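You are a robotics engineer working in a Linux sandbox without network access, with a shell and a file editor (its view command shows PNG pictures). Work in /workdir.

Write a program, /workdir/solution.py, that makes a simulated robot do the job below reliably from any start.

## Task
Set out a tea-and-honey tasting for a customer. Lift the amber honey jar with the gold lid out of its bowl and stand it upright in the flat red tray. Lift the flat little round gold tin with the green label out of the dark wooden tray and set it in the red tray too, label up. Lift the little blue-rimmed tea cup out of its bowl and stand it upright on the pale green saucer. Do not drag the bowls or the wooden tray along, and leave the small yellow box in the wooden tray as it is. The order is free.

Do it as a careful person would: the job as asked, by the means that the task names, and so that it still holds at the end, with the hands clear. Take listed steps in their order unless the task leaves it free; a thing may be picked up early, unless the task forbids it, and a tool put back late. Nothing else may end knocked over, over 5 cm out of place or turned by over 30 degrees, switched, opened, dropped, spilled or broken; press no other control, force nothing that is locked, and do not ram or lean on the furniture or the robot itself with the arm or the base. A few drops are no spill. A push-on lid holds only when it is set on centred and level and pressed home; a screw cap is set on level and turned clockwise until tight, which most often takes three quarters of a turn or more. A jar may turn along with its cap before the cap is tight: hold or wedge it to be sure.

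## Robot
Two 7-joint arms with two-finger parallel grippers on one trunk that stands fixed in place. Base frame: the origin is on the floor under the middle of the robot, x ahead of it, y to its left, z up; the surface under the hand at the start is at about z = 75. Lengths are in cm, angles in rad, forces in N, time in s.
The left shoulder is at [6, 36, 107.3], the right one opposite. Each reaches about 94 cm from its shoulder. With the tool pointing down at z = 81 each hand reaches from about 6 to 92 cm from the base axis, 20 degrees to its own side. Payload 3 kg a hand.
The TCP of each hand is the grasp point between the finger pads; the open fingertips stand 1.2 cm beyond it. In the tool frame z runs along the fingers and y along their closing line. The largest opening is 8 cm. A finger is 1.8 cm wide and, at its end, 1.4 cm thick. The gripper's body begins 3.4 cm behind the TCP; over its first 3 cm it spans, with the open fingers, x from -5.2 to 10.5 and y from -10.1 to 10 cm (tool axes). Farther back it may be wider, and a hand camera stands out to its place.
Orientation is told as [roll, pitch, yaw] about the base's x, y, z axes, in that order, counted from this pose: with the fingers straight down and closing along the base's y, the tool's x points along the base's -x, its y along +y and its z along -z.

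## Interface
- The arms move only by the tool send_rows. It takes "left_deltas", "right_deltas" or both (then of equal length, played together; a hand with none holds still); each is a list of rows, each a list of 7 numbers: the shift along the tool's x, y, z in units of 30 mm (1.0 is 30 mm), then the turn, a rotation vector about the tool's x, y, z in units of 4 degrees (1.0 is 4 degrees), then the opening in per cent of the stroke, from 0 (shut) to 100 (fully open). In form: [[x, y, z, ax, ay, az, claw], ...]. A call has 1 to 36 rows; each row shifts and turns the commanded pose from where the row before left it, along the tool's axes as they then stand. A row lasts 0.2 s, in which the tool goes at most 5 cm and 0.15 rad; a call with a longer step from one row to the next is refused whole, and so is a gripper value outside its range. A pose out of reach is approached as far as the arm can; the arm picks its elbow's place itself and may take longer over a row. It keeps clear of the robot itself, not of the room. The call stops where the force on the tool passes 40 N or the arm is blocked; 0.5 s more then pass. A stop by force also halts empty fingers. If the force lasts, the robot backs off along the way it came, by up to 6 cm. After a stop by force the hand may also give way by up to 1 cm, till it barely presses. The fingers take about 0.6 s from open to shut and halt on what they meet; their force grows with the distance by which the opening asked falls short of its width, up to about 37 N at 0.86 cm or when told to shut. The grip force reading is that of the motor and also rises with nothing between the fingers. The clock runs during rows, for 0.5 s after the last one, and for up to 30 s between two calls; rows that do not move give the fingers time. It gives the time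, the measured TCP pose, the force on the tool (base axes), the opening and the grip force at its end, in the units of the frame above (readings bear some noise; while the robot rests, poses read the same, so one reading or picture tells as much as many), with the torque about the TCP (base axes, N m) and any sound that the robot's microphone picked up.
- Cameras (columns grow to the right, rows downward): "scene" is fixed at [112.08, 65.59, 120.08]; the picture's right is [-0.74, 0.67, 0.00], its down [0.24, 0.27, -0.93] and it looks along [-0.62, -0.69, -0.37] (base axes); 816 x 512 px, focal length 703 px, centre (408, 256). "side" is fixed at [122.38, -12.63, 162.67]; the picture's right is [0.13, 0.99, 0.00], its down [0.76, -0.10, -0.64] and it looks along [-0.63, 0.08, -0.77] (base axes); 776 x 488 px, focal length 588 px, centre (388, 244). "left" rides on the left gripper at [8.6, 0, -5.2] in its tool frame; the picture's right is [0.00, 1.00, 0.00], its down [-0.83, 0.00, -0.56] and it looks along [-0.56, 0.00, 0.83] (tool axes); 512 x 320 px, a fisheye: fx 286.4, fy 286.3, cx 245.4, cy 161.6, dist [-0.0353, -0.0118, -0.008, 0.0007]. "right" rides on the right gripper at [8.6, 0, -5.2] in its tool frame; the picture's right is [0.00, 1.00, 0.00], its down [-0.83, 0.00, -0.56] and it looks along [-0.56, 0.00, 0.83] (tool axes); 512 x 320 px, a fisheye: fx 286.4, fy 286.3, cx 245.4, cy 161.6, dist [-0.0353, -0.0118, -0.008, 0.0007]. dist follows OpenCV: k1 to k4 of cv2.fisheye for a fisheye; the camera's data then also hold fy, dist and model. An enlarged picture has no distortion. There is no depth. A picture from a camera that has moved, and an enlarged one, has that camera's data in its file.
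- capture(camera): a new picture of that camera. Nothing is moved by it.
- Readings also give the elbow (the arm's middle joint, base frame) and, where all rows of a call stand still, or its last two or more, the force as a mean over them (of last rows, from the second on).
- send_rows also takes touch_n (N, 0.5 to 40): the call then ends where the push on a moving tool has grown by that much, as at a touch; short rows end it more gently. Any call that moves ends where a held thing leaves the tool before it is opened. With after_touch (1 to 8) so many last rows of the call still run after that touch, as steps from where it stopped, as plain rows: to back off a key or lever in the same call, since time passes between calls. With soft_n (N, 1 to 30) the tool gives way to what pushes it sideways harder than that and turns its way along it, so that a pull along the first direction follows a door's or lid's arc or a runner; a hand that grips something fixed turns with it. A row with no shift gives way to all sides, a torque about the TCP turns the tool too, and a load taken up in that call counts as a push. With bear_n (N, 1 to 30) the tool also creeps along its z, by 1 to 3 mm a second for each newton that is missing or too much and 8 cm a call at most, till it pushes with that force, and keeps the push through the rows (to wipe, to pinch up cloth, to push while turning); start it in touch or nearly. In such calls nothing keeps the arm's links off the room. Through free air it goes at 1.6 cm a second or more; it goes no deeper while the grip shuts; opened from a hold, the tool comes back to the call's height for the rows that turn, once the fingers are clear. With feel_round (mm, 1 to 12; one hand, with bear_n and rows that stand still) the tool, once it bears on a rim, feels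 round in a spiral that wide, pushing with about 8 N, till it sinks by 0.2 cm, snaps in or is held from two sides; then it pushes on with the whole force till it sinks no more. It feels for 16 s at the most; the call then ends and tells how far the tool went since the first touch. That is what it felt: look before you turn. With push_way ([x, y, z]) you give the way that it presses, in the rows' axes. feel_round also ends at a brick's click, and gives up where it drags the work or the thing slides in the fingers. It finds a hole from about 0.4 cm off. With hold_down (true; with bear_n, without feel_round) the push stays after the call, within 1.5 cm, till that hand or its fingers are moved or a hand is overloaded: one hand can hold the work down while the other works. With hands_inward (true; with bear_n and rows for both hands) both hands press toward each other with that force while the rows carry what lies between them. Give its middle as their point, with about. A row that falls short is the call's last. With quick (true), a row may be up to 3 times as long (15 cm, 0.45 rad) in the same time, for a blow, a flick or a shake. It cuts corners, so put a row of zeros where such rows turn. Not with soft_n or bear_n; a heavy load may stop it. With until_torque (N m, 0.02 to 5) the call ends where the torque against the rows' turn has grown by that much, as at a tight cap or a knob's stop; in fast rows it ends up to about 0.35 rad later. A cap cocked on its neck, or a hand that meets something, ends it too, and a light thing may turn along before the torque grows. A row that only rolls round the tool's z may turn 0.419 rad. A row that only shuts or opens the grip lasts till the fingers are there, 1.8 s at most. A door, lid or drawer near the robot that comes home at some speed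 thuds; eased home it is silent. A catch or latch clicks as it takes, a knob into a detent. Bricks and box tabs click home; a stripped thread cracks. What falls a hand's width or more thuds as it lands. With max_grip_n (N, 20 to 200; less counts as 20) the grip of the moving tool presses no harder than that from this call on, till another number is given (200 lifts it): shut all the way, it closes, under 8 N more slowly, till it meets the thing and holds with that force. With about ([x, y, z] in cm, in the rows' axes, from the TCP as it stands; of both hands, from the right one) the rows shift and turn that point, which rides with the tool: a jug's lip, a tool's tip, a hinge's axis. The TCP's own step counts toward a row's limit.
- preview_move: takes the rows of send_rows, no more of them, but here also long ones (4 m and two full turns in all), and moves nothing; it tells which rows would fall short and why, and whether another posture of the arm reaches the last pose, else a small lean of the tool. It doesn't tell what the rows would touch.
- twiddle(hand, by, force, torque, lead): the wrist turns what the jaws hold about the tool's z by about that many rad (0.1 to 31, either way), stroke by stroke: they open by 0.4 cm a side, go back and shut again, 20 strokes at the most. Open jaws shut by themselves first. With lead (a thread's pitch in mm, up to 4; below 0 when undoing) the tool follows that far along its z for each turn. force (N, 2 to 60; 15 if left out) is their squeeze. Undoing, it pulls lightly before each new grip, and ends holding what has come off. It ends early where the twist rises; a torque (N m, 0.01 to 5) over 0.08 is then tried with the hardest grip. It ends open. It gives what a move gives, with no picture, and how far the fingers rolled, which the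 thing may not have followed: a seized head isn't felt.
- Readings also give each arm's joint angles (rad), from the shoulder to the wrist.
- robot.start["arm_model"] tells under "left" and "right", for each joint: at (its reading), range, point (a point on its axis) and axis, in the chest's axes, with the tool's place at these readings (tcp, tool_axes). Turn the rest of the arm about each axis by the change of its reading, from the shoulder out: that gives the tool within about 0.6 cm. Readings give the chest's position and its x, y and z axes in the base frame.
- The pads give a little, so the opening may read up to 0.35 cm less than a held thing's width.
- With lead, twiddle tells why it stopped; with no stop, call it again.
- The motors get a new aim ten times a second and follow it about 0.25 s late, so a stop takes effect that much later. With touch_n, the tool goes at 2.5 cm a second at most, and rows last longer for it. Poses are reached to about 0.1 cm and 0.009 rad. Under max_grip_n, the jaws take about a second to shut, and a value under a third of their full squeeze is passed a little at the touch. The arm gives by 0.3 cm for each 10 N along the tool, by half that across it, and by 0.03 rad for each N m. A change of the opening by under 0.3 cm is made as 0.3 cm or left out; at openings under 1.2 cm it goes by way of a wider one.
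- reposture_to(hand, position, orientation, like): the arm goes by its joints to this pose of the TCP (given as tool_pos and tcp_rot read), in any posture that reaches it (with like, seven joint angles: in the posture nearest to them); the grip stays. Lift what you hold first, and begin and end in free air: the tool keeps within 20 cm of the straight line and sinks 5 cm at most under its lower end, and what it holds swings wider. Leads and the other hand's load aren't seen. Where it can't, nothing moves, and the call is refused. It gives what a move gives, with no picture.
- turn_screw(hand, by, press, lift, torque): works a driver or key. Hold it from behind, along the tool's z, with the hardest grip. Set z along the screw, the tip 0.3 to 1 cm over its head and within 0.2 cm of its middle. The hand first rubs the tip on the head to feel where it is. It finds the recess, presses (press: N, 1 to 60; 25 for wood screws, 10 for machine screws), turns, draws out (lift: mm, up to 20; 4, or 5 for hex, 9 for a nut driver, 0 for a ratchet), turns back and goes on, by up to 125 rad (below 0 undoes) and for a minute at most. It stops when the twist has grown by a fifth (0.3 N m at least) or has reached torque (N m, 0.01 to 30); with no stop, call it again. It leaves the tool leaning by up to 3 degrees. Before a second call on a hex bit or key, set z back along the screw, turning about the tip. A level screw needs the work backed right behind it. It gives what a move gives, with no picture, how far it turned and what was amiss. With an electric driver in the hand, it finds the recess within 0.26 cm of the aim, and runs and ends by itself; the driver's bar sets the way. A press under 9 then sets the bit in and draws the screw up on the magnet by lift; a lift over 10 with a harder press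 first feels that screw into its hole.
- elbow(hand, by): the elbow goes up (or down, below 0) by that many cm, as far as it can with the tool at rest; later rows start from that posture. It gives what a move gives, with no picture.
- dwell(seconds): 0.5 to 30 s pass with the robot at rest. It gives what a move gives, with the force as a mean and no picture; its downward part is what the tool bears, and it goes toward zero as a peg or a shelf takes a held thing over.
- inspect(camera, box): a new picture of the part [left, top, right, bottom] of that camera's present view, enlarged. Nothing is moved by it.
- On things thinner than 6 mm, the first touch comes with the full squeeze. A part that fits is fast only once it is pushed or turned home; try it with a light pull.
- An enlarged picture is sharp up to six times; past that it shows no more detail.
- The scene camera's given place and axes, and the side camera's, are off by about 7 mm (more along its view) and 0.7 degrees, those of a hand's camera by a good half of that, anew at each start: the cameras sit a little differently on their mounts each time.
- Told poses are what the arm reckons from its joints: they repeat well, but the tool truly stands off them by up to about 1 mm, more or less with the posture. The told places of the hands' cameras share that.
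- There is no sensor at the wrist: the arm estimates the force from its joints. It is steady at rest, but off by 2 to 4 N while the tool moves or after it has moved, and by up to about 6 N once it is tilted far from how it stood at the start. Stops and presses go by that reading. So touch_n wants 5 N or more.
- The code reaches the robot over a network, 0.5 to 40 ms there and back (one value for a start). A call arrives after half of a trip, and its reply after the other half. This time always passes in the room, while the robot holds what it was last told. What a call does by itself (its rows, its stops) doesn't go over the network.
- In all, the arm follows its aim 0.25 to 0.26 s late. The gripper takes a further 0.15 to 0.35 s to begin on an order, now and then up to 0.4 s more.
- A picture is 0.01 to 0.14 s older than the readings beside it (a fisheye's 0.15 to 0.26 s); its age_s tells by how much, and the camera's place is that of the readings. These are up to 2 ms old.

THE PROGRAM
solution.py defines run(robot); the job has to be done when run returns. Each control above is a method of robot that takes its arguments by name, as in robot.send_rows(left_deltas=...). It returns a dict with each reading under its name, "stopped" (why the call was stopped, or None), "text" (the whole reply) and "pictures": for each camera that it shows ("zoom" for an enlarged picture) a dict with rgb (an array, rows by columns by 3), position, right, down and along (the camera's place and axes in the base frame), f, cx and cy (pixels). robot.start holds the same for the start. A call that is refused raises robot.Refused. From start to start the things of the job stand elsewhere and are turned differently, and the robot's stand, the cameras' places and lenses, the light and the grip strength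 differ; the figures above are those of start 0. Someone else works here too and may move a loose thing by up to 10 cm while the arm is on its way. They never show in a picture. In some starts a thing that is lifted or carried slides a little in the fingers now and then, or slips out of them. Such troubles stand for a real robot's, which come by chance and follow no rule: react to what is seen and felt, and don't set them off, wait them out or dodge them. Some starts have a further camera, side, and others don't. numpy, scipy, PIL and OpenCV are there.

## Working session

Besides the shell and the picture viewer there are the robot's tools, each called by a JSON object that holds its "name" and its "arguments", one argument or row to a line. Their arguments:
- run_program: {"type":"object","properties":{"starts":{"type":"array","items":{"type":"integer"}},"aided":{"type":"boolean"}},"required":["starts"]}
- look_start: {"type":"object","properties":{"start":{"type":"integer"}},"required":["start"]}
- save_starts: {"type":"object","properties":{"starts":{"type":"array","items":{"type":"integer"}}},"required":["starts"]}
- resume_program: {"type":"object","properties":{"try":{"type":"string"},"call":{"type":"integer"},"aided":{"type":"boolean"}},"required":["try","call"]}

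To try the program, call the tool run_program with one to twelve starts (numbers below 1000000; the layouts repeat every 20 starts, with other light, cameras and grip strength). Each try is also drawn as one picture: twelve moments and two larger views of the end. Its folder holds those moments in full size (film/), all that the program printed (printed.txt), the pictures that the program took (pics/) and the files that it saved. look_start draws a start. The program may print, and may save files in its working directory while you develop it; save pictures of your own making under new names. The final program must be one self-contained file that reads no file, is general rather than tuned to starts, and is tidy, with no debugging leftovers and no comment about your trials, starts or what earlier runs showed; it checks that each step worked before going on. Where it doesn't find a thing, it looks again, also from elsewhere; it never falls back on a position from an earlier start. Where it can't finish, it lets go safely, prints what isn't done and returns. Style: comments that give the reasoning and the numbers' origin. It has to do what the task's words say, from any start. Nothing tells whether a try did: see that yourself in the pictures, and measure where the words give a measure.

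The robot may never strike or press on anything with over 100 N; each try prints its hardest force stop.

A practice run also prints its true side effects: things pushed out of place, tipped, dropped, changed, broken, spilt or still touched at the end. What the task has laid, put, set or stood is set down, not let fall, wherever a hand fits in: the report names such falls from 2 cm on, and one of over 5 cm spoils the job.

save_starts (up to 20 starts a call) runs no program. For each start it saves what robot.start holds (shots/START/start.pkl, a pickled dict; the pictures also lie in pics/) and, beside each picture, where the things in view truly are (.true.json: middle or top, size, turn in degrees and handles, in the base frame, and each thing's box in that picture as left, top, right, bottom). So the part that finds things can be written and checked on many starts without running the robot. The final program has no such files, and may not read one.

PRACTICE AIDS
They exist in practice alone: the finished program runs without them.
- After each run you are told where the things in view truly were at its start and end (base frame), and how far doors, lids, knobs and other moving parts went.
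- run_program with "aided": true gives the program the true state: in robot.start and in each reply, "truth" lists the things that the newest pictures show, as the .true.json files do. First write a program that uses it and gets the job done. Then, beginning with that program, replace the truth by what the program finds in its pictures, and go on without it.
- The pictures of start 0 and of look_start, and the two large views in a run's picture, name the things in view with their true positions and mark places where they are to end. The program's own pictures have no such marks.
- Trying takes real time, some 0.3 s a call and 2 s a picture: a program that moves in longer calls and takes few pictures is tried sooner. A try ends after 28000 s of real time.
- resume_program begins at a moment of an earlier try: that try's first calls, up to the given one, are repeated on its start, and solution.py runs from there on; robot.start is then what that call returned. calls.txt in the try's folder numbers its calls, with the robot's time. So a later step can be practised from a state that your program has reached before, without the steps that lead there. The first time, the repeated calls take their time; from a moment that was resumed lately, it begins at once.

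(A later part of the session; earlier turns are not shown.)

{"name": "run_program", "arguments": {
  "starts": [0,1,2,3,4,5],
  "aided": true
}}

```text
start 0: the program ran to its end; ended at 59 s after 37 calls; force stops 0; side effects: none; picture: runs/004_start0/film.png
truly, at the start (base frame, cm): honey jar middle [74.0, 34.3, 81.6], turned -90.0 degrees; void card tray bed top [74.0, -5.0, 75.4], turned -90.0 degrees; sample tea tin middle [70.0, 17.3, 76.9], turned -90.0 degrees; tea cup middle [71.0, -25.7, 77.8], turned -90.0 degrees; saucer middle [65.1, -46.7, 75.6], turned 57.0 degrees; tea sample box middle [77.3, 17.3, 77.6], turned -90.0 degrees; tea bowl middle [74.0, 34.3, 77.9], turned -90.0 degrees; tin tray middle [74.0, 17.3, 76.5], turned -90.0 degrees; tea bowl middle [71.0, -25.7, 77.9], turned -90.0 degrees; void card tray middle [74.0, -5.0, 75.6], turned -90.0 degrees; open gift box front flap middle [96.2, 12.0, 91.2], turned to 100.0 degrees (shut 0.0, open 170.0); tea box sleeve middle [92.0, 35.0, 75.1], turned -92.0 degrees
truly, at the end (base frame, cm): honey jar middle [74.1, 0.1, 80.1], turned -118.0 degrees; void card tray bed top [74.0, -5.0, 75.4], turned -90.0 degrees; sample tea tin middle [74.1, -7.9, 76.9], turned -123.0 degrees; tea cup middle [71.7, -25.6, 77.8], turned -90.0 degrees; saucer middle [65.1, -46.7, 75.6], turned 57.0 degrees; tea sample box middle [77.3, 17.3, 77.6], turned -90.0 degrees; tea bowl middle [71.8, -25.6, 77.9], turned -90.0 degrees; tea bowl middle [74.0, 34.3, 77.9], turned -90.0 degrees; tin tray middle [74.0, 17.3, 76.5], turned -90.0 degrees; weighing bowl middle [95.0, -41.0, 77.6], turned -90.0 degrees; air conditioner remote minus key middle [92.0, -66.2, 76.8], slid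 to -0.0 (shut 0.0, open 0.2); air conditioner remote plus key middle [94.4, -67.3, 76.8], slid to -0.0 (shut 0.0, open 0.2); tea tin lid middle [103.0, -54.0, 85.1], turned -90.0 degrees; air conditioner remote middle [96.0, -68.0, 75.8], turned -115.0 degrees; tea box sleeve middle [92.0, 35.0, 75.1], turned -92.0 degrees
truly, parts that move: open gift box front flap turns from 0 (shut) to 170 (open) degrees: 100 at the start, 100 to 100 on the way, 100 at the end; open gift box rear flap turns from 0 (shut) to 170 (open) degrees: 100 at the start, 100 to 100 on the way, 100 at the end; tea scale tare key slides from 0 (shut) to 2 (open) mm: -0 at the start, -0 to -0 on the way, -0 at the end; air conditioner remote minus key slides from 0 (shut) to 2 (open) mm: -0 at the start, -0 to -0 on the way, -0 at the end; air conditioner remote plus key slides from 0 (shut) to 2 (open) mm: -0 at the start, -0 to -0 on the way, -0 at the end; air conditioner remote power key slides from 0 (shut) to 2 (open) mm: -0 at the start, -0 to -0 on the way, -0 at the end

go [74.  0. 82.] l t 35.7 [74.04, -0.01, 82.53] F [-0.5, -0.4, -2.0] w 7.04 g 36.9 STOP stopped in row 11 (left hand): the force on the tool changed by as much as was asked; the commanded pose now lies on the row's line, as far along as the tool got 
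      held honey jar [ 0.1  0.1 -2.4] tilt 0
grip 8 l t 36.8 [74.04, -0.01, 82.55] F [-0.8, -0.6, 0.7] w 8.0 g 0.1  
      held honey jar [ 0.1  0.1 -2.5] tilt 0
go [74.  0. 95.] l t 38.1 [73.97, 0.02, 94.94] F [0.6, -0.9, 0.1] w 8.0 g 0.1  
go [ 55  30 100] l t 40.5 [55.12, 30.04, 100.05] F [0.4, -0.8, -0.7] w 8.0 g 0.0  
go [ 71.  -25.7  94. ] r t 43.5 [71.06, -25.67, 94.08] F [2.0, 0.7, 1.2] w 1.58 g 0.1  
[0.95833836 0.15185977 0.2419219 ]
go [ 67.12 -26.31  85.  ] r t 44.6 [67.11, -26.36, 85.03] F [1.3, -0.7, 3.1] w 1.58 g 0.0  
go [ 67.79 -26.21  82.28] r t 45.8 [67.75, -26.15, 82.42] F [-2.9, -2.2, 8.2] w 1.58 g 0.5  
      MOVED tea cup [ 71.  -25.7  77.8   0. ] -> [ 71.2 -25.7  77.9   0.2] -90.0
      MOVED tea bowlFalse [ 71.  -25.7  77.9   0. ] -> [ 71.2 -25.7  78.    0.2] -90.0
go [ 68.52 -26.13  80.15] r t 46.9 [67.8, -26.16, 82.47] F [-0.8, -2.4, 4.7] w 1.58 g 0.2 STOP stopped in row 3 (right hand): the force on the tool changed by as much as was asked; the commanded pose now lies on the row's line, as far along as the tool got 
go [ 67.27 -26.24  82.34] r t 48.6 [67.27, -26.32, 82.21] F [2.2, -0.9, 1.7] w 0.0 g 29.0  
      held tea cup [ 4.3  0.7 -4.3] tilt 2
      MOVED tea bowlFalse [ 71.2 -25.7  78.    0.1] -> [ 71.7 -25.6  78.    0.2] -90.0
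go [ 67.27 -26.24  89.34] r t 50.1 [67.22, -26.18, 89.14] F [0.5, 0.7, -0.1] w 0.0 g 28.4  
      held tea cup [  4.5   0.6 -11.3] tilt 0
      MOVED tea bowlFalse [ 71.7 -25.6  78.    0.2] -> [ 71.8 -25.6  77.9   0. ] -90.0
go [ 64.64 -36.19  87.  ] r t 51.8 [64.6, -36.2, 87.11] F [1.2, 0.9, 2.3] w 0.0 g 28.8  
      held tea cup [ 7.1 10.6 -9.3] tilt 0
go [ 62.   -46.14  87.  ] r t 53.5 [62.03, -46.16, 86.91] F [2.0, 2.0, 1.1] w 0.0 g 28.7  
      held tea cup [ 9.7 20.6 -9.1] tilt 0
go [ 62.   -46.14  82.  ] r t 54.9 [61.97, -46.09, 81.99] F [0.7, 0.0, 2.7] w 0.0 g 28.0  
      held tea cup [ 9.7 20.5 -4.2] tilt 0
go [ 62.   -46.14  79.5 ] r t 57.4 [62.01, -46.24, 79.51] F [0.9, -0.8, 2.8] w 0.0 g 28.5  
      held tea cup [ 9.7 20.6 -1.7] tilt 0
grip 1.6 r t 58.3 [62.0, -46.24, 79.52] F [0.8, -0.7, 2.9] w 1.6 g 0.1  
      held tea cup [ 9.7 20.6 -1.7] tilt 0
go [ 59.6  -45.83  89.22] r t 59.4 [59.5, -45.82, 89.16] F [2.0, -1.6, -1.0] w 1.6 g 0.0

start 1: the program ran to its end; ended at 63 s after 37 calls; force stops 0; side effects: none; picture: runs/004_start1/film.png
truly, at the start (base frame, cm): honey jar middle [74.0, 39.3, 81.6], turned -90.0 degrees; void card tray bed top [74.0, 0.0, 75.4], turned -90.0 degrees; sample tea tin middle [70.0, 22.3, 76.9], turned -90.0 degrees; tea cup middle [71.0, -20.7, 77.8], turned -90.0 degrees; saucer middle [70.6, -54.7, 75.6], turned -80.0 degrees; tea sample box middle [77.3, 22.3, 77.6], turned -90.0 degrees; tea bowl middle [71.0, -20.7, 77.9], turned -90.0 degrees; tin tray middle [74.0, 22.3, 76.5], turned -90.0 degrees; void card tray middle [74.0, 0.0, 75.6], turned -90.0 degrees; weighing bowl middle [95.0, -36.0, 77.6], turned -90.0 degrees
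truly, at the end (base frame, cm): honey jar middle [74.1, 5.0, 80.1], turned -114.0 degrees; void card tray bed top [74.0, 0.0, 75.4], turned -90.0 degrees; sample tea tin middle [74.0, -3.0, 76.9], turned -120.0 degrees; tea cup middle [74.0, -19.7, 77.8], turned -87.0 degrees; saucer middle [75.6, -49.9, 75.6], turned -68.0 degrees; tea sample box middle [77.3, 22.3, 77.6], turned -90.0 degrees; tea bowl middle [74.0, 39.3, 77.9], turned -90.0 degrees; air conditioner remote minus key middle [92.0, -61.2, 76.8], slid to -0.0 (shut 0.0, open 0.2); tin tray middle [74.0, 22.3, 76.5], turned -90.0 degrees; air conditioner remote plus key middle [94.4, -62.3, 76.8], slid to -0.0 (shut 0.0, open 0.2); air conditioner remote middle [96.0, -63.0, 75.8], turned -115.0 degrees; air conditioner remote power key middle [96.7, -63.4, 76.8], slid to -0.0 (shut 0.0, open 0.2); weighing bowl middle [95.0, -36.0, 77.6], turned -90.0 degrees; tea bowl middle [74.4, -19.6, 77.9], turned -87.0 degrees; tea tin lid middle [103.0, -49.0, 85.1], turned -90.0 degrees; tea tin middle [103.0, -49.0, 80.3], turned -90.0 degrees
truly, parts that move: open gift box front flap turns from 0 (shut) to 170 (open) degrees: 100 at the start, 100 to 100 on the way, 100 at the end; open gift box rear flap turns from 0 (shut) to 170 (open) degrees: 100 at the start, 100 to 100 on the way, 100 at the end; tea scale tare key slides from 0 (shut) to 2 (open) mm: -0 at the start, -0 to -0 on the way, -0 at the end; air conditioner remote minus key slides from 0 (shut) to 2 (open) mm: -0 at the start, -0 to -0 on the way, -0 at the end; air conditioner remote plus key slides from 0 (shut) to 2 (open) mm: -0 at the start, -0 to -0 on the way, -0 at the end; air conditioner remote power key slides from 0 (shut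) to 2 (open) mm: -0 at the start, -0 to -0 on the way, -0 at the end
4 g 28.6  
      held honey jar [ 0.   0.  -2.5] tilt 0
go [74.   5.  84.5] l t 34.4 [74.01, 5.02, 84.51] F [-1.8, -0.3, -3.2] w 7.04 g 29.3  
      held honey jar [ 0.1 -0.  -2.4] tilt 0
go [74.  5. 82.] l t 37.1 [74.11, 5.02, 82.6] F [0.1, -0.7, -1.0] w 7.04 g 29.2 STOP stopped in row 11 (left hand): the force on the tool changed by as much as was asked; the commanded pose now lies on the row's line, as far along as the tool got 
      held honey jar [-0.  -0.  -2.4] tilt 0
grip 8 l t 39.0 [73.99, 5.05, 82.47] F [-0.8, 0.8, 1.7] w 8.0 g 0.1  
      held honey jar [ 0.1 -0.  -2.4] tilt 0
go [74.  5. 95.] l t 40.3 [74.02, 4.96, 95.11] F [-0.3, -0.3, 0.3] w 8.0 g 0.1  
go [ 55  30 100] l t 42.4 [55.0, 30.1, 99.84] F [1.2, 0.0, 0.9] w 8.0 g 0.2  
go [ 71.  -20.7  94. ] r t 45.1 [71.01, -20.68, 94.03] F [1.0, -0.9, 0.2] w 1.56 g 0.1  
[0.94448346 0.22231688 0.2419219 ]
go [ 67.18 -21.6   85.  ] r t 46.2 [67.15, -21.57, 85.02] F [1.2, -1.2, 1.0] w 1.56 g 0.0  
go [ 67.84 -21.44  82.28] r t 47.3 [67.82, -21.48, 82.47] F [-4.0, -2.2, 9.0] w 1.6 g 0.7  
go [ 68.35 -21.32  80.15] r t 49.0 [68.45, -21.31, 79.96] F [1.6, 0.0, 0.1] w 1.6 g 0.4  
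      MOVED tea cup [ 71.  -20.7  77.8   0. ] -> [ 71.8 -20.3  78.3   3.7] -85.0
      MOVED tea bowlFalse [ 71.  -20.7  78.    0. ] -> [ 72.2 -20.1  78.8   3.7] -85.0
go [ 67.93 -21.43  79.83] r t 50.7 [67.99, -21.45, 79.81] F [1.9, 0.5, 0.0] w 0.0 g 22.1  
      held tea cup [ 3.9  1.2 -1.5] tilt 36
go [ 67.93 -21.43  86.83] r t 52.2 [67.86, -21.39, 86.77] F [1.7, -0.7, -1.4] w 0.0 g 22.9  
      held tea cup [ 6.1  1.7 -9. ] tilt 0
      MOVED tea bowlFalse [ 72.2 -20.1  78.8   3.6] -> [ 74.4 -19.6  77.9   0. ] -87.0
go [ 67.75 -37.63  87.  ] r t 54.5 [67.66, -37.5, 87.1] F [-0.6, 1.5, 0.4] w 0.0 g 22.8  
      held tea cup [ 6.3 17.8 -9.3] tilt 0
go [ 67.57 -53.82  87.  ] r t 56.8 [67.6, -53.89, 86.99] F [0.9, -0.5, 1.2] w 0.0 g 23.1  
      held tea cup [ 6.4 34.2 -9.2] tilt 0
go [ 67.57 -53.82  82.  ] r t 58.1 [67.55, -53.82, 82.01] F [-0.2, 0.9, 0.2] w 0.0 g 23.0  
      held tea cup [ 6.5 34.1 -4.2] tilt 0
go [ 67.67 -53.73  79.5 ] r t 60.8 [67.6, -53.8, 79.52] F [2.4, 0.1, 0.2] w 0.0 g 22.7  
      held tea cup [ 6.4 34.1 -1.7] tilt 0
      MOVED saucer [ 70.7 -54.6  75.6   0. ] -> [ 75.6 -49.9  75.6   0. ] -68.0
grip 1.6 r t 61.7 [67.61, -53.81, 79.54] F [2.5, 0.1, 0.2] w 1.6 g 0.0  
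      held tea cup [ 6.4 34.1 -1.7] tilt 0
go [ 65.3  -53.13  89.25] r t 62.8 [65.23, -52.99, 89.23] F [0.9, 0.4, -1.7] w 1.6 g 0.1

start 2: the program ran to its end; ended at 62 s after 37 calls; force stops 0; side effects: cup blue was dragged, not carried; picture: runs/004_start2/film.png
truly, at the start (base frame, cm): honey jar middle [79.0, 39.3, 81.6], turned -90.0 degrees; void card tray bed top [79.0, 0.0, 75.4], turned -90.0 degrees; sample tea tin middle [75.0, 22.3, 76.9], turned -90.0 degrees; tea cup middle [76.0, -20.7, 77.8], turned -90.0 degrees; saucer middle [85.6, -53.8, 75.6], turned -169.0 degrees; tea sample box middle [82.3, 22.3, 77.6], turned -90.0 degrees; tea bowl middle [76.0, -20.7, 77.9], turned -90.0 degrees; tin tray middle [79.0, 22.3, 76.5], turned -90.0 degrees; tea bowl middle [79.0, 39.3, 77.9], turned -90.0 degrees
truly, at the end (base frame, cm): honey jar middle [79.1, 5.0, 80.1], turned -113.0 degrees; void card tray bed top [79.0, 0.0, 75.4], turned -90.0 degrees; sample tea tin middle [79.0, -3.0, 76.9], turned -118.0 degrees; tea cup middle [79.0, -19.8, 77.8], turned -87.0 degrees; saucer middle [85.6, -53.8, 75.6], turned -169.0 degrees; tea sample box middle [82.3, 22.3, 77.6], turned -90.0 degrees; air conditioner remote minus key middle [97.0, -61.2, 76.8], slid to -0.0 (shut 0.0, open 0.2); air conditioner remote plus key middle [99.4, -62.3, 76.8], slid to -0.0 (shut 0.0, open 0.2); air conditioner remote middle [101.0, -63.0, 75.8], turned -115.0 degrees; air conditioner remote power key middle [101.7, -63.4, 76.8], slid to -0.0 (shut 0.0, open 0.2); tea tin lid middle [108.0, -49.0, 85.1], turned -90.0 degrees; weighing bowl middle [100.0, -36.0, 77.6], turned -90.0 degrees; tea tin middle [108.0, -49.0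, 80.3], turned -90.0 degrees; tea bowl middle [79.0, 39.3, 77.9], turned -90.0 degrees; tea bowl middle [79.5, -19.7, 77.9], turned -90.0 degrees; tin tray middle [79.0, 22.3, 76.5], turned -90.0 degrees
truly, parts that move: open gift box front flap turns from 0 (shut) to 170 (open) degrees: 100 at the start, 100 to 100 on the way, 100 at the end; open gift box rear flap turns from 0 (shut) to 170 (open) degrees: 100 at the start, 100 to 100 on the way, 100 at the end; tea scale tare key slides from 0 (shut) to 2 (open) mm: -0 at the start, -0 to -0 on the way, -0 at the end; air conditioner remote minus key slides from 0 (shut) to 2 (open) mm: -0 at the start, -0 to -0 on the way, -0 at the end; air conditioner remote plus key slides from 0 (shut) to 2 (open) mm: -0 at the start, -0 to -0 on the way, -0 at the end; air conditioner remote power key slides from 0 (shut) to 2 (open) mm: -0 at the start, -0 to -0 on the way, -0 at the end
  held honey jar [ 0.1 -0.1 -2.4] tilt 0
go [79.   5.  84.5] l t 32.7 [78.93, 4.97, 84.55] F [-0.4, -2.6, -3.5] w 7.04 g 37.4  
      held honey jar [ 0.1 -0.1 -2.3] tilt 0
go [79.  5. 82.] l t 35.4 [79.0, 5.04, 82.53] F [-1.1, -2.9, -2.3] w 7.04 g 36.5 STOP stopped in row 11 (left hand): the force on the tool changed by as much as was asked; the commanded pose now lies on the row's line, as far along as the tool got 
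      held honey jar [ 0.1 -0.  -2.3] tilt 0
grip 8 l t 36.6 [79.01, 5.04, 82.55] F [-1.0, -3.1, 0.8] w 8.0 g 0.1  
      held honey jar [ 0.1 -0.  -2.5] tilt 0
go [79.  5. 95.] l t 37.9 [78.95, 5.01, 94.96] F [0.3, -1.1, -0.6] w 8.0 g 0.1  
go [ 55  30 100] l t 40.2 [55.04, 30.02, 99.97] F [0.4, -1.4, 1.3] w 8.0 g 0.0  
go [ 76.  -20.7  94. ] r t 42.9 [76.02, -20.68, 94.08] F [1.3, 0.8, 1.1] w 1.61 g 0.0  
[0.94791724 0.20718762 0.2419219 ]
go [ 72.16 -21.54  85.  ] r t 44.1 [72.12, -21.51, 84.98] F [2.0, -0.4, 1.7] w 1.61 g 0.1  
go [ 72.82 -21.39  82.28] r t 45.2 [72.87, -21.47, 82.48] F [-0.9, -1.1, 5.9] w 1.61 g 0.9  
go [ 73.44 -21.18  80.15] r t 47.1 [73.48, -21.14, 79.88] F [1.5, 0.3, 0.6] w 1.61 g 0.7  
      MOVED tea cup [ 76.1 -20.6  77.8   0. ] -> [ 76.8 -20.2  78.3   3.7] -85.0
      MOVED tea bowlFalse [ 76.1 -20.6  77.9   0. ] -> [ 77.2 -20.2  78.8   3.7] -87.0
go [ 72.96 -21.25  79.75] r t 48.9 [72.94, -21.28, 79.75] F [1.9, 1.5, 0.7] w 0.0 g 28.0  
      held tea cup [ 4.   1.1 -1.5] tilt 36
      MOVED tea bowlFalse [ 77.2 -20.2  78.8   3.7] -> [ 77.4 -20.2  78.8   3.6] -87.0
go [ 72.96 -21.25  86.75] r t 50.5 [73.0, -21.34, 86.8] F [2.7, 0.2, 1.1] w 0.0 g 29.0  
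      held tea cup [ 6.   1.5 -9. ] tilt 0
      MOVED tea bowlFalse [ 77.4 -20.2  78.8   3.6] -> [ 79.5 -19.7  77.9   0. ] -90.0
go [ 77.74 -37.18  87.  ] r t 52.8 [77.67, -37.09, 87.01] F [1.0, 0.4, 0.2] w 0.0 g 28.0  
      held tea cup [ 1.3 17.3 -9.2] tilt 0
go [ 82.53 -53.11  87.  ] r t 55.2 [82.45, -53.17, 87.08] F [0.5, 0.9, 0.5] w 0.0 g 28.6  
      held tea cup [-3.5 33.4 -9.3] tilt 0
go [ 82.53 -53.11  82.  ] r t 56.5 [82.53, -53.17, 82.04] F [1.0, 0.1, -0.3] w 0.0 g 28.1  
      held tea cup [-3.5 33.4 -4.2] tilt 0
go [ 82.53 -53.11  79.5 ] r t 59.2 [82.48, -53.01, 79.48] F [1.5, -1.7, 1.0] w 0.0 g 27.9  
      held tea cup [-3.5 33.2 -1.7] tilt 0
grip 1.6 r t 60.4 [82.47, -53.01, 79.47] F [1.6, -1.6, 1.3] w 1.61 g 0.0  
      held tea cup [-3.5 33.2 -1.7] tilt 0
go [ 80.11 -52.41  89.17] r t 61.6 [80.19, -52.42, 89.16] F [1.4, 0.4, 0.8] w 1.61 g 0.0

start 3: the program ran to its end; ended at 60 s after 37 calls; force stops 0; side effects: none; picture: runs/004_start3/film.png
truly, at the start (base frame, cm): honey jar middle [79.0, 39.3, 81.6], turned -90.0 degrees; void card tray bed top [79.0, 0.0, 75.4], turned -90.0 degrees; sample tea tin middle [75.0, 22.3, 76.9], turned -90.0 degrees; tea cup middle [76.0, -20.7, 77.8], turned -90.0 degrees; saucer middle [87.9, -37.4, 75.6], turned -3.0 degrees; tea sample box middle [82.3, 22.3, 77.6], turned -90.0 degrees; tea bowl middle [76.0, -20.7, 77.9], turned -90.0 degrees; void card tray middle [79.0, 0.0, 75.6], turned -90.0 degrees
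truly, at the end (base frame, cm): honey jar middle [79.1, 5.1, 80.1], turned -115.0 degrees; void card tray bed top [79.0, 0.0, 75.4], turned -90.0 degrees; sample tea tin middle [79.1, -3.0, 76.9], turned -118.0 degrees; tea cup middle [79.0, -19.8, 77.8], turned -87.0 degrees; saucer middle [87.9, -37.4, 75.6], turned -3.0 degrees; tea sample box middle [82.3, 22.3, 77.6], turned -90.0 degrees; tea bowl middle [79.5, -19.7, 77.9], turned -89.0 degrees; weighing bowl middle [100.0, -36.0, 77.6], turned -90.0 degrees; tea tin lid middle [108.0, -49.0, 85.1], turned -90.0 degrees; tea tin middle [108.0, -49.0, 80.3], turned -90.0 degrees; bamboo tea scoop middle [105.0, -23.0, 76.0], turned -90.0 degrees; air conditioner remote minus key middle [97.0, -61.2, 76.8], slid to -0.0 (shut 0.0, open 0.2); tea scale tare key middle [112.2, -39.4, 77.8], slid to -0.0 (shut 0.0, open 0.2); air conditioner remote plus key middle [99.4, -62.3, 76.8], slid to -0.0 (shut 0.0, open 0.2); tea bowl middle [79.0, 39.4, 77.9], turned -90.0 degrees; air conditioner remote middle [101.0, -63.0, 75.8], turned -115.0 degrees
truly, parts that move: open gift box front flap turns from 0 (shut) to 170 (open) degrees: 100 at the start, 100 to 100 on the way, 100 at the end; open gift box rear flap turns from 0 (shut) to 170 (open) degrees: 100 at the start, 100 to 100 on the way, 100 at the end; tea scale tare key slides from 0 (shut) to 2 (open) mm: -0 at the start, -0 to -0 on the way, -0 at the end; air conditioner remote minus key slides from 0 (shut) to 2 (open) mm: -0 at the start, -0 to -0 on the way, -0 at the end; air conditioner remote plus key slides from 0 (shut) to 2 (open) mm: -0 at the start, -0 to -0 on the way, -0 at the end; air conditioner remote power key slides from 0 (shut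) to 2 (open) mm: -0 at the start, -0 to -0 on the way, -0 at the end
  89.5] l t 32.7 [79.0, 4.95, 89.39] F [0.5, -1.9, -3.5] w 7.0 g 20.8  
      held honey jar [ 0.   0.  -3.4] tilt 1
go [79.   5.  84.5] l t 34.0 [78.99, 4.97, 84.59] F [1.7, -0.3, -5.5] w 7.0 g 21.0  
      held honey jar [ 0.   0.  -3.4] tilt 1
go [79.  5. 82.] l t 35.7 [79.06, 4.97, 83.59] F [0.5, 1.3, -3.2] w 7.0 g 20.5 STOP stopped in row 6 (left hand): the force on the tool changed by as much as was asked; the commanded pose now lies on the row's line, as far along as the tool got 
      held honey jar [ 0.   0.  -3.4] tilt 1
grip 8 l t 36.6 [78.99, 4.96, 83.6] F [0.7, -1.4, -0.3] w 7.99 g 0.2  
      held honey jar [ 0.1  0.1 -3.5] tilt 0
go [79.  5. 95.] l t 37.9 [79.04, 5.04, 95.03] F [1.9, 1.6, -0.5] w 7.99 g 0.0  
go [ 55  30 100] l t 40.1 [55.06, 30.05, 99.91] F [-0.1, 0.5, -2.2] w 7.99 g 0.0  
go [ 76.  -20.7  94. ] r t 42.9 [76.01, -20.69, 94.03] F [-2.1, -1.7, 0.7] w 1.58 g 0.0  
[0.94791724 0.20718762 0.2419219 ]
go [ 72.16 -21.54  85.  ] r t 44.0 [72.22, -21.6, 85.08] F [-0.8, -0.7, 0.8] w 1.58 g 0.1  
go [ 72.82 -21.39  82.28] r t 45.0 [72.79, -21.37, 82.45] F [-2.9, -1.2, 6.4] w 1.62 g 0.8  
go [ 73.44 -21.18  80.15] r t 47.0 [73.35, -21.15, 79.89] F [-1.0, -0.2, 0.0] w 1.58 g 0.1  
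      MOVED tea cup [ 76.1 -20.6  77.8   0. ] -> [ 76.8 -20.3  78.3   3.7] -86.0
      MOVED tea bowlFalse [ 76.1 -20.6  78.    0. ] -> [ 77.2 -20.2  78.8   3.7] -87.0
go [ 72.83 -21.26  79.76] r t 48.6 [72.88, -21.3, 79.77] F [0.0, -0.4, 0.8] w 0.0 g 17.7  
      held tea cup [ 4.1  1.1 -1.5] tilt 36
go [ 72.83 -21.26  86.76] r t 50.2 [72.76, -21.21, 86.8] F [0.5, 0.1, -0.2] w 0.0 g 17.2  
      held tea cup [ 6.2  1.4 -9. ] tilt 0
      MOVED tea bowlFalse [ 77.3 -20.2  78.8   3.6] -> [ 79.5 -19.7  77.9   0. ] -89.0
go [ 78.79 -29.31  87.  ] r t 51.9 [78.84, -29.23, 87.01] F [-1.6, 0.5, 0.1] w 0.0 g 16.8  
      held tea cup [ 0.2  9.4 -9.2] tilt 0
go [ 84.75 -37.35  87.  ] r t 53.7 [84.71, -37.42, 86.94] F [-0.9, -0.1, 0.5] w 0.0 g 17.7  
      held tea cup [-5.7 17.6 -9.1] tilt 0
go [ 84.75 -37.35  82.  ] r t 55.0 [84.7, -37.43, 82.02] F [-0.9, -0.6, 0.9] w 0.0 g 17.1  
      held tea cup [-5.7 17.6 -4.2] tilt 0
go [ 84.75 -37.35  79.5 ] r t 57.7 [84.85, -37.31, 79.58] F [-1.5, -0.2, 0.9] w 0.0 g 17.6  
      held tea cup [-5.8 17.5 -1.8] tilt 0
grip 1.6 r t 58.8 [84.85, -37.31, 79.58] F [-1.5, -0.2, 0.8] w 1.58 g 0.1  
      held tea cup [-5.8 17.5 -1.8] tilt 0
go [ 82.44 -37.26  89.29] r t 60.0 [82.37, -37.24, 89.34] F [-0.9, -0.3, -0.1] w 1.58 g 0.1

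start 4: the program ran to its end; ended at 62 s after 37 calls; force stops 0; side effects: none; picture: runs/004_start4/film.png
truly, at the start (base frame, cm): honey jar middle [74.0, 29.3, 81.6], turned -90.0 degrees; void card tray bed top [74.0, -10.0, 75.4], turned -90.0 degrees; sample tea tin middle [70.0, 12.3, 76.9], turned -90.0 degrees; tea cup middle [71.0, -30.7, 77.8], turned -90.0 degrees; saucer middle [69.4, -67.7, 75.6], turned -7.0 degrees; tea sample box middle [77.3, 12.3, 77.6], turned -90.0 degrees; tea bowl middle [71.0, -30.7, 77.9], turned -90.0 degrees; tin tray middle [74.0, 12.3, 76.5], turned -90.0 degrees; void card tray middle [74.0, -10.0, 75.6], turned -90.0 degrees; tea bowl middle [74.0, 29.3, 77.9], turned -90.0 degrees
truly, at the end (base frame, cm): honey jar middle [73.9, -4.7, 80.1], turned -121.0 degrees; void card tray bed top [74.1, -9.6, 75.4], turned -90.0 degrees; sample tea tin middle [70.0, 3.1, 77.4], turned -98.0 degrees; tea cup middle [71.6, -30.5, 77.8], turned -91.0 degrees; saucer middle [75.3, -74.4, 75.6], turned -21.0 degrees; tea sample box middle [77.3, 9.3, 77.6], turned -90.0 degrees; tea bowl middle [74.0, 29.2, 77.9], turned -90.0 degrees; air conditioner remote minus key middle [92.0, -71.2, 76.8], slid to -0.0 (shut 0.0, open 0.2); air conditioner remote plus key middle [94.4, -72.3, 76.8], slid to -0.0 (shut 0.0, open 0.2); air conditioner remote middle [96.0, -73.0, 75.8], turned -115.0 degrees; tin tray middle [74.0, 12.3, 76.5], turned -90.0 degrees; air conditioner remote power key middle [96.7, -73.4, 76.8], slid to -0.0 (shut 0.0, open 0.2); tea bowl middle [71.6, -30.6, 77.9], turned -91.0 degrees; weighing bowl middle [95.0, -46.0, 77.6], turned -90.0 degrees; tea tin lid middle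 [103.0, -59.0, 85.1], turned -90.0 degrees; tea tin middle [103.0, -59.0, 80.3], turned -90.0 degrees
truly, parts that move: open gift box front flap turns from 0 (shut) to 170 (open) degrees: 100 at the start, 100 to 100 on the way, 100 at the end; open gift box rear flap turns from 0 (shut) to 170 (open) degrees: 100 at the start, 100 to 100 on the way, 100 at the end; tea scale tare key slides from 0 (shut) to 2 (open) mm: -0 at the start, -0 to -0 on the way, -0 at the end; air conditioner remote minus key slides from 0 (shut) to 2 (open) mm: -0 at the start, -0 to -0 on the way, -0 at the end; air conditioner remote plus key slides from 0 (shut) to 2 (open) mm: -0 at the start, -0 to -0 on the way, -0 at the end; air conditioner remote power key slides from 0 (shut) to 2 (open) mm: -0 at the start, -0 to -0 on the way, -0 at the end
ped in row 3 (left hand): the force on the tool changed by as much as was asked; the commanded pose now lies on the row's line, as far along as the tool got 
      held honey jar [-0.2 -0.1 -5.2] tilt 2
grip 8 l t 37.5 [74.08, -4.58, 85.16] F [-0.9, 1.2, 0.8] w 7.97 g 0.1  
      held honey jar [-0.2 -0.1 -5.1] tilt 0
go [74.1 -4.6 95. ] l t 38.6 [74.07, -4.59, 94.95] F [2.4, 1.1, 0.2] w 7.97 g 0.0  
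go [ 55  30 100] l t 41.8 [55.27, 30.09, 99.87] F [-1.2, 0.2, 0.3] w 7.97 g 0.0  
go [ 71.  -30.7  94. ] r t 44.8 [71.07, -30.71, 94.04] F [-2.1, -0.2, 2.1] w 1.56 g 0.0  
[0.96708621 0.07885472 0.2419219 ]
go [ 67.09 -31.02  85.  ] r t 45.9 [67.04, -30.96, 85.01] F [-0.2, 0.2, 2.4] w 1.56 g 0.0  
go [ 67.76 -30.96  82.28] r t 47.0 [67.76, -31.02, 82.47] F [-3.8, -0.5, 6.5] w 1.58 g 0.6  
      MOVED tea cup [ 71.  -30.7  77.8   0. ] -> [ 71.2 -30.6  77.9   0.2] -90.0
      MOVED tea bowlFalse [ 71.  -30.7  77.9   0. ] -> [ 71.2 -30.6  78.    0.2] -90.0
go [ 68.49 -30.82  80.15] r t 48.1 [67.82, -31.0, 82.46] F [-1.1, -1.4, 3.4] w 1.56 g 0.0 STOP stopped in row 3 (right hand): the force on the tool changed by as much as was asked; the commanded pose now lies on the row's line, as far along as the tool got 
go [ 67.29 -31.04  82.33] r t 49.8 [67.22, -31.07, 82.25] F [0.1, -1.5, 3.8] w 0.0 g 18.4  
      held tea cup [ 4.2  0.5 -4.3] tilt 3
      MOVED tea bowlFalse [ 71.2 -30.6  78.    0.3] -> [ 71.5 -30.6  78.1   0.3] -91.0
go [ 67.29 -31.04  89.33] r t 51.3 [67.29, -31.02, 89.31] F [-0.5, -0.2, 1.1] w 0.0 g 18.9  
      held tea cup [  4.3   0.5 -11.5] tilt 0
      MOVED tea bowlFalse [ 71.5 -30.6  78.1   0.3] -> [ 71.6 -30.6  77.9   0. ] -91.0
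go [ 66.94 -48.67  87.  ] r t 53.6 [66.92, -48.7, 87.09] F [-0.5, 0.0, 1.9] w 0.0 g 19.3  
      held tea cup [ 4.7 18.2 -9.3] tilt 0
go [ 66.58 -66.29  87.  ] r t 56.0 [66.5, -66.25, 87.03] F [-0.9, 0.3, 2.1] w 0.0 g 18.8  
      held tea cup [ 5.1 35.8 -9.2] tilt 0
go [ 66.58 -66.29  82.  ] r t 57.3 [66.63, -66.27, 82.02] F [-1.2, -0.1, 2.4] w 0.0 g 19.0  
      held tea cup [ 5.  35.8 -4.2] tilt 0
go [ 66.58 -66.29  79.5 ] r t 60.0 [66.65, -66.26, 79.49] F [-1.3, -0.3, 2.4] w 0.0 g 19.4  
      held tea cup [ 4.9 35.8 -1.7] tilt 0
      MOVED saucer [ 69.4 -67.7  75.6   0. ] -> [ 75.3 -74.4  75.6   0. ] -21.0
grip 1.6 r t 61.1 [66.65, -66.26, 79.49] F [-1.4, -0.2, 2.4] w 1.61 g 0.1  
      held tea cup [ 4.9 35.8 -1.7] tilt 0
go [ 64.49 -65.14  89.19] r t 62.2 [64.34, -65.2, 89.13] F [0.1, -0.8, 0.4] w 1.61 g 0.0

start 5: the program ran to its end; ended at 58 s after 37 calls; force stops 0; side effects: none; picture: runs/004_start5/film.png
truly, at the start (base frame, cm): honey jar middle [74.0, 34.4, 81.6], turned -90.0 degrees; void card tray bed top [74.0, -5.0, 75.4], turned -90.0 degrees; sample tea tin middle [70.0, 17.3, 76.9], turned -90.0 degrees; tea cup middle [71.0, -25.6, 77.8], turned -90.0 degrees; saucer middle [66.9, -58.4, 75.6], turned -119.0 degrees; tea sample box middle [77.3, 17.3, 77.6], turned -90.0 degrees; tin tray middle [74.0, 17.3, 76.5], turned -90.0 degrees; open gift box front flap middle [96.2, 12.0, 91.2], turned to 100.0 degrees (shut 0.0, open 170.0); tea bowl middle [74.0, 34.4, 77.9], turned -90.0 degrees; tea bowl middle [71.0, -25.6, 77.9], turned -90.0 degrees; void card tray middle [74.0, -5.0, 75.6], turned -90.0 degrees
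truly, at the end (base frame, cm): honey jar middle [74.1, 0.1, 80.1], turned -120.0 degrees; void card tray bed top [74.0, -5.0, 75.4], turned -90.0 degrees; sample tea tin middle [74.1, -8.0, 76.9], turned -123.0 degrees; tea cup middle [71.8, -25.6, 77.8], turned -90.0 degrees; saucer middle [66.9, -58.4, 75.6], turned -119.0 degrees; tea sample box middle [77.3, 17.4, 77.6], turned -90.0 degrees; tea bowl middle [74.0, 34.5, 77.9], turned -90.0 degrees; tin tray middle [74.0, 17.4, 76.5], turned -90.0 degrees; air conditioner remote minus key middle [92.0, -66.1, 76.8], slid to -0.0 (shut 0.0, open 0.2); tea bowl middle [71.8, -25.6, 77.9], turned -90.0 degrees; air conditioner remote plus key middle [94.4, -67.2, 76.8], slid to -0.0 (shut 0.0, open 0.2); air conditioner remote middle [96.0, -68.0, 75.8], turned -115.0 degrees; weighing bowl middle [95.0, -41.0, 77.6], turned -90.0 degrees; air conditioner remote power key middle [96.7, -68.3, 76.8], slid to -0.0 (shut 0.0, open 0.2); tea tin lid middle [103.0, -54.0, 85.1], turned -90.0 degrees; tea tin middle [103.0, -54.0, 80.3], turned -90.0 degrees
truly, parts that move: open gift box front flap turns from 0 (shut) to 170 (open) degrees: 100 at the start, 100 to 100 on the way, 100 at the end; open gift box rear flap turns from 0 (shut) to 170 (open) degrees: 100 at the start, 100 to 100 on the way, 100 at the end; tea scale tare key slides from 0 (shut) to 2 (open) mm: -0 at the start, -0 to -0 on the way, -0 at the end; air conditioner remote minus key slides from 0 (shut) to 2 (open) mm: -0 at the start, -0 to -0 on the way, -0 at the end; air conditioner remote plus key slides from 0 (shut) to 2 (open) mm: -0 at the start, -0 to -0 on the way, -0 at the end; air conditioner remote power key slides from 0 (shut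) to 2 (open) mm: -0 at the start, -0 to -0 on the way, -0 at the end
lt 0
go [74.  0. 82.] l t 33.5 [74.07, 0.01, 82.84] F [0.6, -0.2, -2.4] w 7.02 g 40.5 STOP stopped in row 10 (left hand): the force on the tool changed by as much as was asked; the commanded pose now lies on the row's line, as far along as the tool got 
      held honey jar [ 0.   0.1 -2.6] tilt 0
grip 8 l t 34.6 [74.08, 0.01, 82.86] F [0.3, 0.3, -0.1] w 8.0 g 0.2  
      held honey jar [ 0.   0.1 -2.8] tilt 0
go [74.  0. 95.] l t 35.9 [73.9, 0.04, 94.92] F [0.6, -0.7, 0.6] w 8.0 g 0.0  
go [ 55  30 100] l t 38.2 [55.19, 30.05, 100.08] F [1.3, 0.3, 0.9] w 8.0 g 0.0  
go [ 71.  -25.6  94. ] r t 40.9 [71.01, -25.61, 94.08] F [0.0, -0.2, -0.2] w 1.62 g 0.1  
[0.95810943 0.15329751 0.2419219 ]
go [ 67.12 -26.22  85.  ] r t 42.0 [67.12, -26.2, 84.95] F [-0.4, 0.3, -0.1] w 1.62 g 0.1  
go [ 67.79 -26.11  82.28] r t 43.1 [67.76, -26.08, 82.46] F [-2.5, 0.4, 5.8] w 1.62 g 0.3  
      MOVED tea cup [ 71.  -25.6  77.8   0. ] -> [ 71.3 -25.6  78.    0.3] -90.0
      MOVED tea bowlFalse [ 71.  -25.6  77.9   0. ] -> [ 71.3 -25.6  78.1   0.3] -90.0
go [ 68.62 -26.03  80.15] r t 44.1 [67.76, -26.15, 82.48] F [-1.1, 0.8, 3.6] w 1.62 g 0.5 STOP stopped in row 3 (right hand): the force on the tool changed by as much as was asked; the commanded pose now lies on the row's line, as far along as the tool got 
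go [ 67.23 -26.23  82.35] r t 45.8 [67.28, -26.22, 82.29] F [1.1, 1.2, 2.7] w 0.0 g 30.1  
      held tea cup [ 4.3  0.6 -4.4] tilt 3
      MOVED tea bowlFalse [ 71.3 -25.7  78.1   0.3] -> [ 71.7 -25.6  78.1   0.3] -90.0
go [ 67.23 -26.23  89.35] r t 47.4 [67.09, -26.28, 89.19] F [-0.6, 0.2, -2.0] w 0.0 g 29.7  
      held tea cup [  4.7   0.7 -11.4] tilt 0
      MOVED tea bowlFalse [ 71.7 -25.6  78.1   0.3] -> [ 71.8 -25.6  77.9   0. ] -90.0
go [ 65.59 -41.77  87.  ] r t 49.5 [65.56, -41.69, 87.03] F [0.0, 1.5, -0.1] w 0.0 g 29.9  
      held tea cup [ 6.2 16.1 -9.2] tilt 0
go [ 63.94 -57.31  87.  ] r t 51.6 [64.03, -57.32, 87.05] F [-0.3, 1.4, 0.4] w 0.0 g 29.9  
      held tea cup [ 7.8 31.7 -9.2] tilt 0
go [ 63.94 -57.31  82.  ] r t 52.9 [63.96, -57.38, 82.01] F [-0.8, 0.5, 1.3] w 0.0 g 29.9  
      held tea cup [ 7.8 31.8 -4.2] tilt 0
go [ 63.94 -57.31  79.5 ] r t 55.6 [63.86, -57.3, 79.5] F [0.0, 1.1, 1.2] w 0.0 g 30.0  
      held tea cup [ 7.9 31.7 -1.7] tilt 0
grip 1.6 r t 56.7 [63.85, -57.3, 79.5] F [0.1, 1.4, 1.3] w 1.59 g 0.1  
      held tea cup [ 7.9 31.7 -1.7] tilt 0
go [ 61.6  -56.5   89.21] r t 57.8 [61.57, -56.51, 89.15] F [0.4, 0.7, -1.0] w 1.59 g 0.0
```

```bash
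cd /workdir/runs; f(){ sed 's/STOP stopped in row/STOP/; s/: the force on the tool changed.*//' $1 | awk '/^      held/{printf "%s", $0; next}{printf "\n%s", $0}' | tr -s ' ' | cut -c1-230; }; f 004_start4/printed.txt | head -36; echo; f 004_start3/printed.txt | grep "held [sh]" | cut -c1-150; echo;  f 004_start5/printed.txt | grep "held [sh]" | sed 's/.* w / w /'; grep -c MOVED 004*/printed.txt
```

```text
 l t 0.0 [47.92, 7.48, 102.75] F [0.0, 0.0, 0.0] w 7.99 g 0.0 
go [ 70. 12.3 100. ] l t 1.9 [70.03, 12.3, 99.98] F [-1.9, -0.3, 1.3] w 7.99 g 0.0 
go [70. 12.3 92. ] l t 2.9 [70.07, 12.28, 92.0] F [0.3, 0.3, 1.7] w 7.99 g 0.2 
go [70. 12.3 84. ] l t 4.0 [69.98, 12.3, 84.09] F [1.5, 0.9, -0.2] w 7.01 g 0.0 
go [70. 12.3 77. ] l t 5.3 [69.98, 12.33, 76.94] F [1.9, -0.1, -1.1] w 7.01 g 0.2 
grip 0 l t 7.1 [69.99, 12.32, 76.92] F [1.2, -0.7, -1.7] w 5.11 g 24.1 held sample tea tin [ 0. -0.1 -0. ] tilt 0
go [70. 12.2 81. ] l t 8.2 [69.96, 12.14, 80.92] F [0.4, 1.5, -1.6] w 5.11 g 23.9 held sample tea tin [ 0. -0. -0.] tilt 1
go [70. 2.1 81. ] l t 9.9 [70.1, 2.17, 81.08] F [0.2, 1.2, -1.0] w 5.23 g 0.1 held sample tea tin [-0.1 0.5 -3.2] tilt 38
go [ 74. -13. 81.] l t 10.5 [70.17, 1.48, 81.04] F [0.9, 1.8, 1.2] w 0.55 g 0.0 STOP 1 (left hand): the held thing left the tool; the commanded pose is now the measured one held sample tea tin [-0.2 1.4 -3.8] tilt 17
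go [ 74. -13. 78.5] l t 13.2 [73.98, -13.03, 78.48] F [-0.2, 2.4, 0.9] w 0.0 g 13.3 held sample tea tin [-4. 15.9 -1.3] tilt 17
go [ 74. -13. 76.5] l t 15.6 [73.91, -13.03, 76.78] F [-0.1, 1.9, 0.9] w 0.0 g 13.1 STOP 8 (left hand) held sample tea tin [-3.9 15.9 0.4] tilt 17
grip 7 l t 17.2 [73.91, -13.03, 76.8] F [0.4, 2.6, 0.5] w 6.96 g 0.0 held sample tea tin [-3.9 15.9 0.4] tilt 19
 MOVED void card tray [ 74. -10. 75.6 0. ] -> [74.1 -9.6 75.6 0. ] -90.0
go [ 74.1 -12.6 94. ] l t 18.7 [74.19, -12.57, 93.96] F [1.2, -0.6, 1.0] w 6.96 g 0.1 
go [ 74. 29.3 100. ] l t 21.4 [74.05, 29.27, 100.01] F [0.2, -0.5, 0.1] w 7.97 g 0.1 
go [74. 29.3 91. ] l t 22.7 [73.96, 29.39, 90.94] F [1.9, 1.1, 0.9] w 7.97 g 0.1 
go [74. 29.3 84. ] l t 24.2 [74.0, 29.33, 84.03] F [1.8, 0.3, 2.0] w 7.97 g 0.0 
grip 0 l t 25.8 [74.0, 29.24, 84.03] F [1.5, 0.1, 2.3] w 7.06 g 23.9 held honey jar [ 0. -0. -2.4] tilt 0
go [74. 29.2 89.5] l t 27.2 [73.98, 29.2, 89.52] F [0.0, 0.5, -5.2] w 7.06 g 23.9 held honey jar [ 0. 0. -2.4] tilt 0
go [74. 14.2 89.5] l t 30.0 [73.98, 14.16, 89.65] F [1.2, 3.1, 1.7] w 6.38 g 24.0 held honey jar [ 0. -0.3 -5.2] tilt 2
 MOVED tea sample box [77.3 12.3 77.6 0. ] -> [77.3 9.3 77.6 0. ] -90.0
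go [74.1 -4.6 89.5] l t 33.2 [74.12, -4.59, 89.4] F [-0.3, 0.4, -0.4] w 6.38 g 24.0 held honey jar [-0.2 -0.1 -5.1] tilt 3
 MOVED sample tea tin [70. 2.9 77.3 2. ] -> [70. 3.1 77.4 1.3] -98.0
go [74.1 -4.6 84.5] l t 34.6 [74.14, -4.65, 85.39] F [-2.7, 0.4, 8.5] w 6.38 g 24.0 held honey jar [-0.2 -0. -5.2] tilt 2
go [74.1 -4.6 82. ] l t 35.6 [74.18, -4.64, 85.39] F [-0.1, 0.6, -0.7] w 6.38 g 23.9 STOP 3 (left hand) held honey jar [-0.2 -0.1 -5.2] tilt 2
grip 8 l t 37.5 [74.08, -4.58, 85.16] F [-0.9, 1.2, 0.8] w 7.97 g 0.1 held honey jar [-0.2 -0.1 -5.1] tilt 0
go [74.1 -4.6 95. ] l t 38.6 [74.07, -4.59, 94.95] F [2.4, 1.1, 0.2] w 7.97 g 0.0 
go [ 55 30 100] l t 41.8 [55.27, 30.09, 99.87] F [-1.2, 0.2, 0.3] w 7.97 g 0.0 
go [ 71. -30.7 94. ] r t 44.8 [71.07, -30.71, 94.04] F [-2.1, -0.2, 2.1] w 1.56 g 0.0 
[0.96708621 0.07885472 0.2419219 ]
go [ 67.09 -31.02 85. ] r t 45.9 [67.04, -30.96, 85.01] F [-0.2, 0.2, 2.4] w 1.56 g 0.0 
go [ 67.76 -30.96 82.28] r t 47.0 [67.76, -31.02, 82.47] F [-3.8, -0.5, 6.5] w 1.58 g 0.6 
 MOVED tea cup [ 71. -30.7 77.8 0. ] -> [ 71.2 -30.6 77.9 0.2] -90.0
 MOVED tea bowlFalse [ 71. -30.7 77.9 0. ] -> [ 71.2 -30.6 78. 0.2] -90.0
go [ 68.49 -30.82 80.15] r t 48.1 [67.82, -31.0, 82.46] F [-1.1, -1.4, 3.4] w 1.56 g 0.0 STOP 3 (right hand)

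grip 0 l t 8.7 [74.96, 22.35, 76.94] F [1.6, 0.4, -1.3] w 5.12 g 21.8 held sample tea tin [ 0. 0. -0.] tilt 0
go [75. 22.4 81. ] l t 9.9 [74.96, 22.34, 80.93] F [-0.4, 0.6, -1.1] w 5.12 g 22.0 held sample tea tin [ 0. 0.1 -0. ] tilt 0
go [75. 12.4 81. ] l t 11.4 [75.03, 12.45, 81.03] F [1.0, 1.6, -0.7] w 5.12 g 22.2 held sample tea tin [ 0.1 0.1 -0. ] tilt 1
go [79. -3. 81.] l t 13.6 [78.97, -3.01, 80.93] F [0.9, 0.6, -1.0] w 5.12 g 21.9 held sample tea tin [ 0. 0. -0.] tilt 0
go [79. -3. 78.5] l t 14.5 [78.93, -3.08, 78.53] F [0.2, 0.3, 1.2] w 5.12 g 21.7 held sample tea tin [ 0.1 0.1 -0. ] tilt 0
go [79. -3. 76.5] l t 17.1 [79.15, -3.06, 76.93] F [-0.3, 0.4, 0.0] w 5.12 g 21.5 STOP 9 (left hand) held sample tea tin [ 0. 0.1 -0. ] tilt 0
grip 7 l t 18.0 [79.1, -2.97, 76.94] F [0.1, 0.7, -0.5] w 7.03 g 0.0 held sample tea tin [ 0. -0. -0.] tilt 0
grip 0 l t 26.6 [78.98, 39.32, 83.96] F [0.9, -0.5, -1.7] w 7.06 g 21.9 held honey jar [ 0. 0.1 -2.4] tilt 0
go [79. 39.4 89.5] l t 28.1 [78.95, 39.44, 89.48] F [2.0, 0.9, -4.3] w 7.06 g 21.8 held honey jar [ 0. -0. -2.4] tilt 1
go [79. 24.4 89.5] l t 30.2 [79.02, 24.44, 89.49] F [0.5, 0.1, -4.6] w 7.0 g 20.8 held honey jar [ 0.1 0.1 -3.4] tilt 0
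go [79. 5. 89.5] l t 32.7 [79.0, 4.95, 89.39] F [0.5, -1.9, -3.5] w 7.0 g 20.8 held honey jar [ 0. 0. -3.4] tilt 1
go [79. 5. 84.5] l t 34.0 [78.99, 4.97, 84.59] F [1.7, -0.3, -5.5] w 7.0 g 21.0 held honey jar [ 0. 0. -3.4] tilt 1
go [79. 5. 82.] l t 35.7 [79.06, 4.97, 83.59] F [0.5, 1.3, -3.2] w 7.0 g 20.5 STOP 6 (left hand) held honey jar [ 0. 0. -3.4] tilt 1
grip 8 l t 36.6 [78.99, 4.96, 83.6] F [0.7, -1.4, -0.3] w 7.99 g 0.2 held honey jar [ 0.1 0.1 -3.5] tilt 0

 w 5.1 g 40.9 held sample tea tin [ 0. 0.1 -0. ] tilt 0
 w 5.1 g 41.1 held sample tea tin [-0. 0. 0.] tilt 0
 w 5.1 g 41.3 held sample tea tin [-0. 0.1 -0. ] tilt 1
 w 5.1 g 41.1 held sample tea tin [ 0.1 0. -0.1] tilt 1
 w 5.1 g 40.7 held sample tea tin [ 0. 0.1 -0. ] tilt 1
 w 5.1 g 41.0 STOP 8 (left hand) held sample tea tin [ 0.1 0.1 -0.1] tilt 0
 w 6.99 g 0.1 held sample tea tin [ 0.1 0.1 -0.1] tilt 0
 w 7.05 g 41.7 held honey jar [ 0. 0.1 -2.4] tilt 0
 w 7.05 g 40.8 held honey jar [ 0. 0.1 -2.4] tilt 0
 w 7.05 g 40.6 held honey jar [-0. 0.1 -2.6] tilt 0
 w 7.02 g 40.4 held honey jar [ 0. 0.1 -2.7] tilt 0
 w 7.02 g 40.7 held honey jar [ 0.1 0.1 -2.7] tilt 0
 w 7.02 g 40.5 STOP 10 (left hand) held honey jar [ 0. 0.1 -2.6] tilt 0
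 w 8.0 g 0.2 held honey jar [ 0. 0.1 -2.8] tilt 0
004_start0/printed.txt:4
004_start1/printed.txt:4
004_start2/printed.txt:4
004_start3/printed.txt:3
004_start4/printed.txt:8
004_start5/printed.txt:4
```

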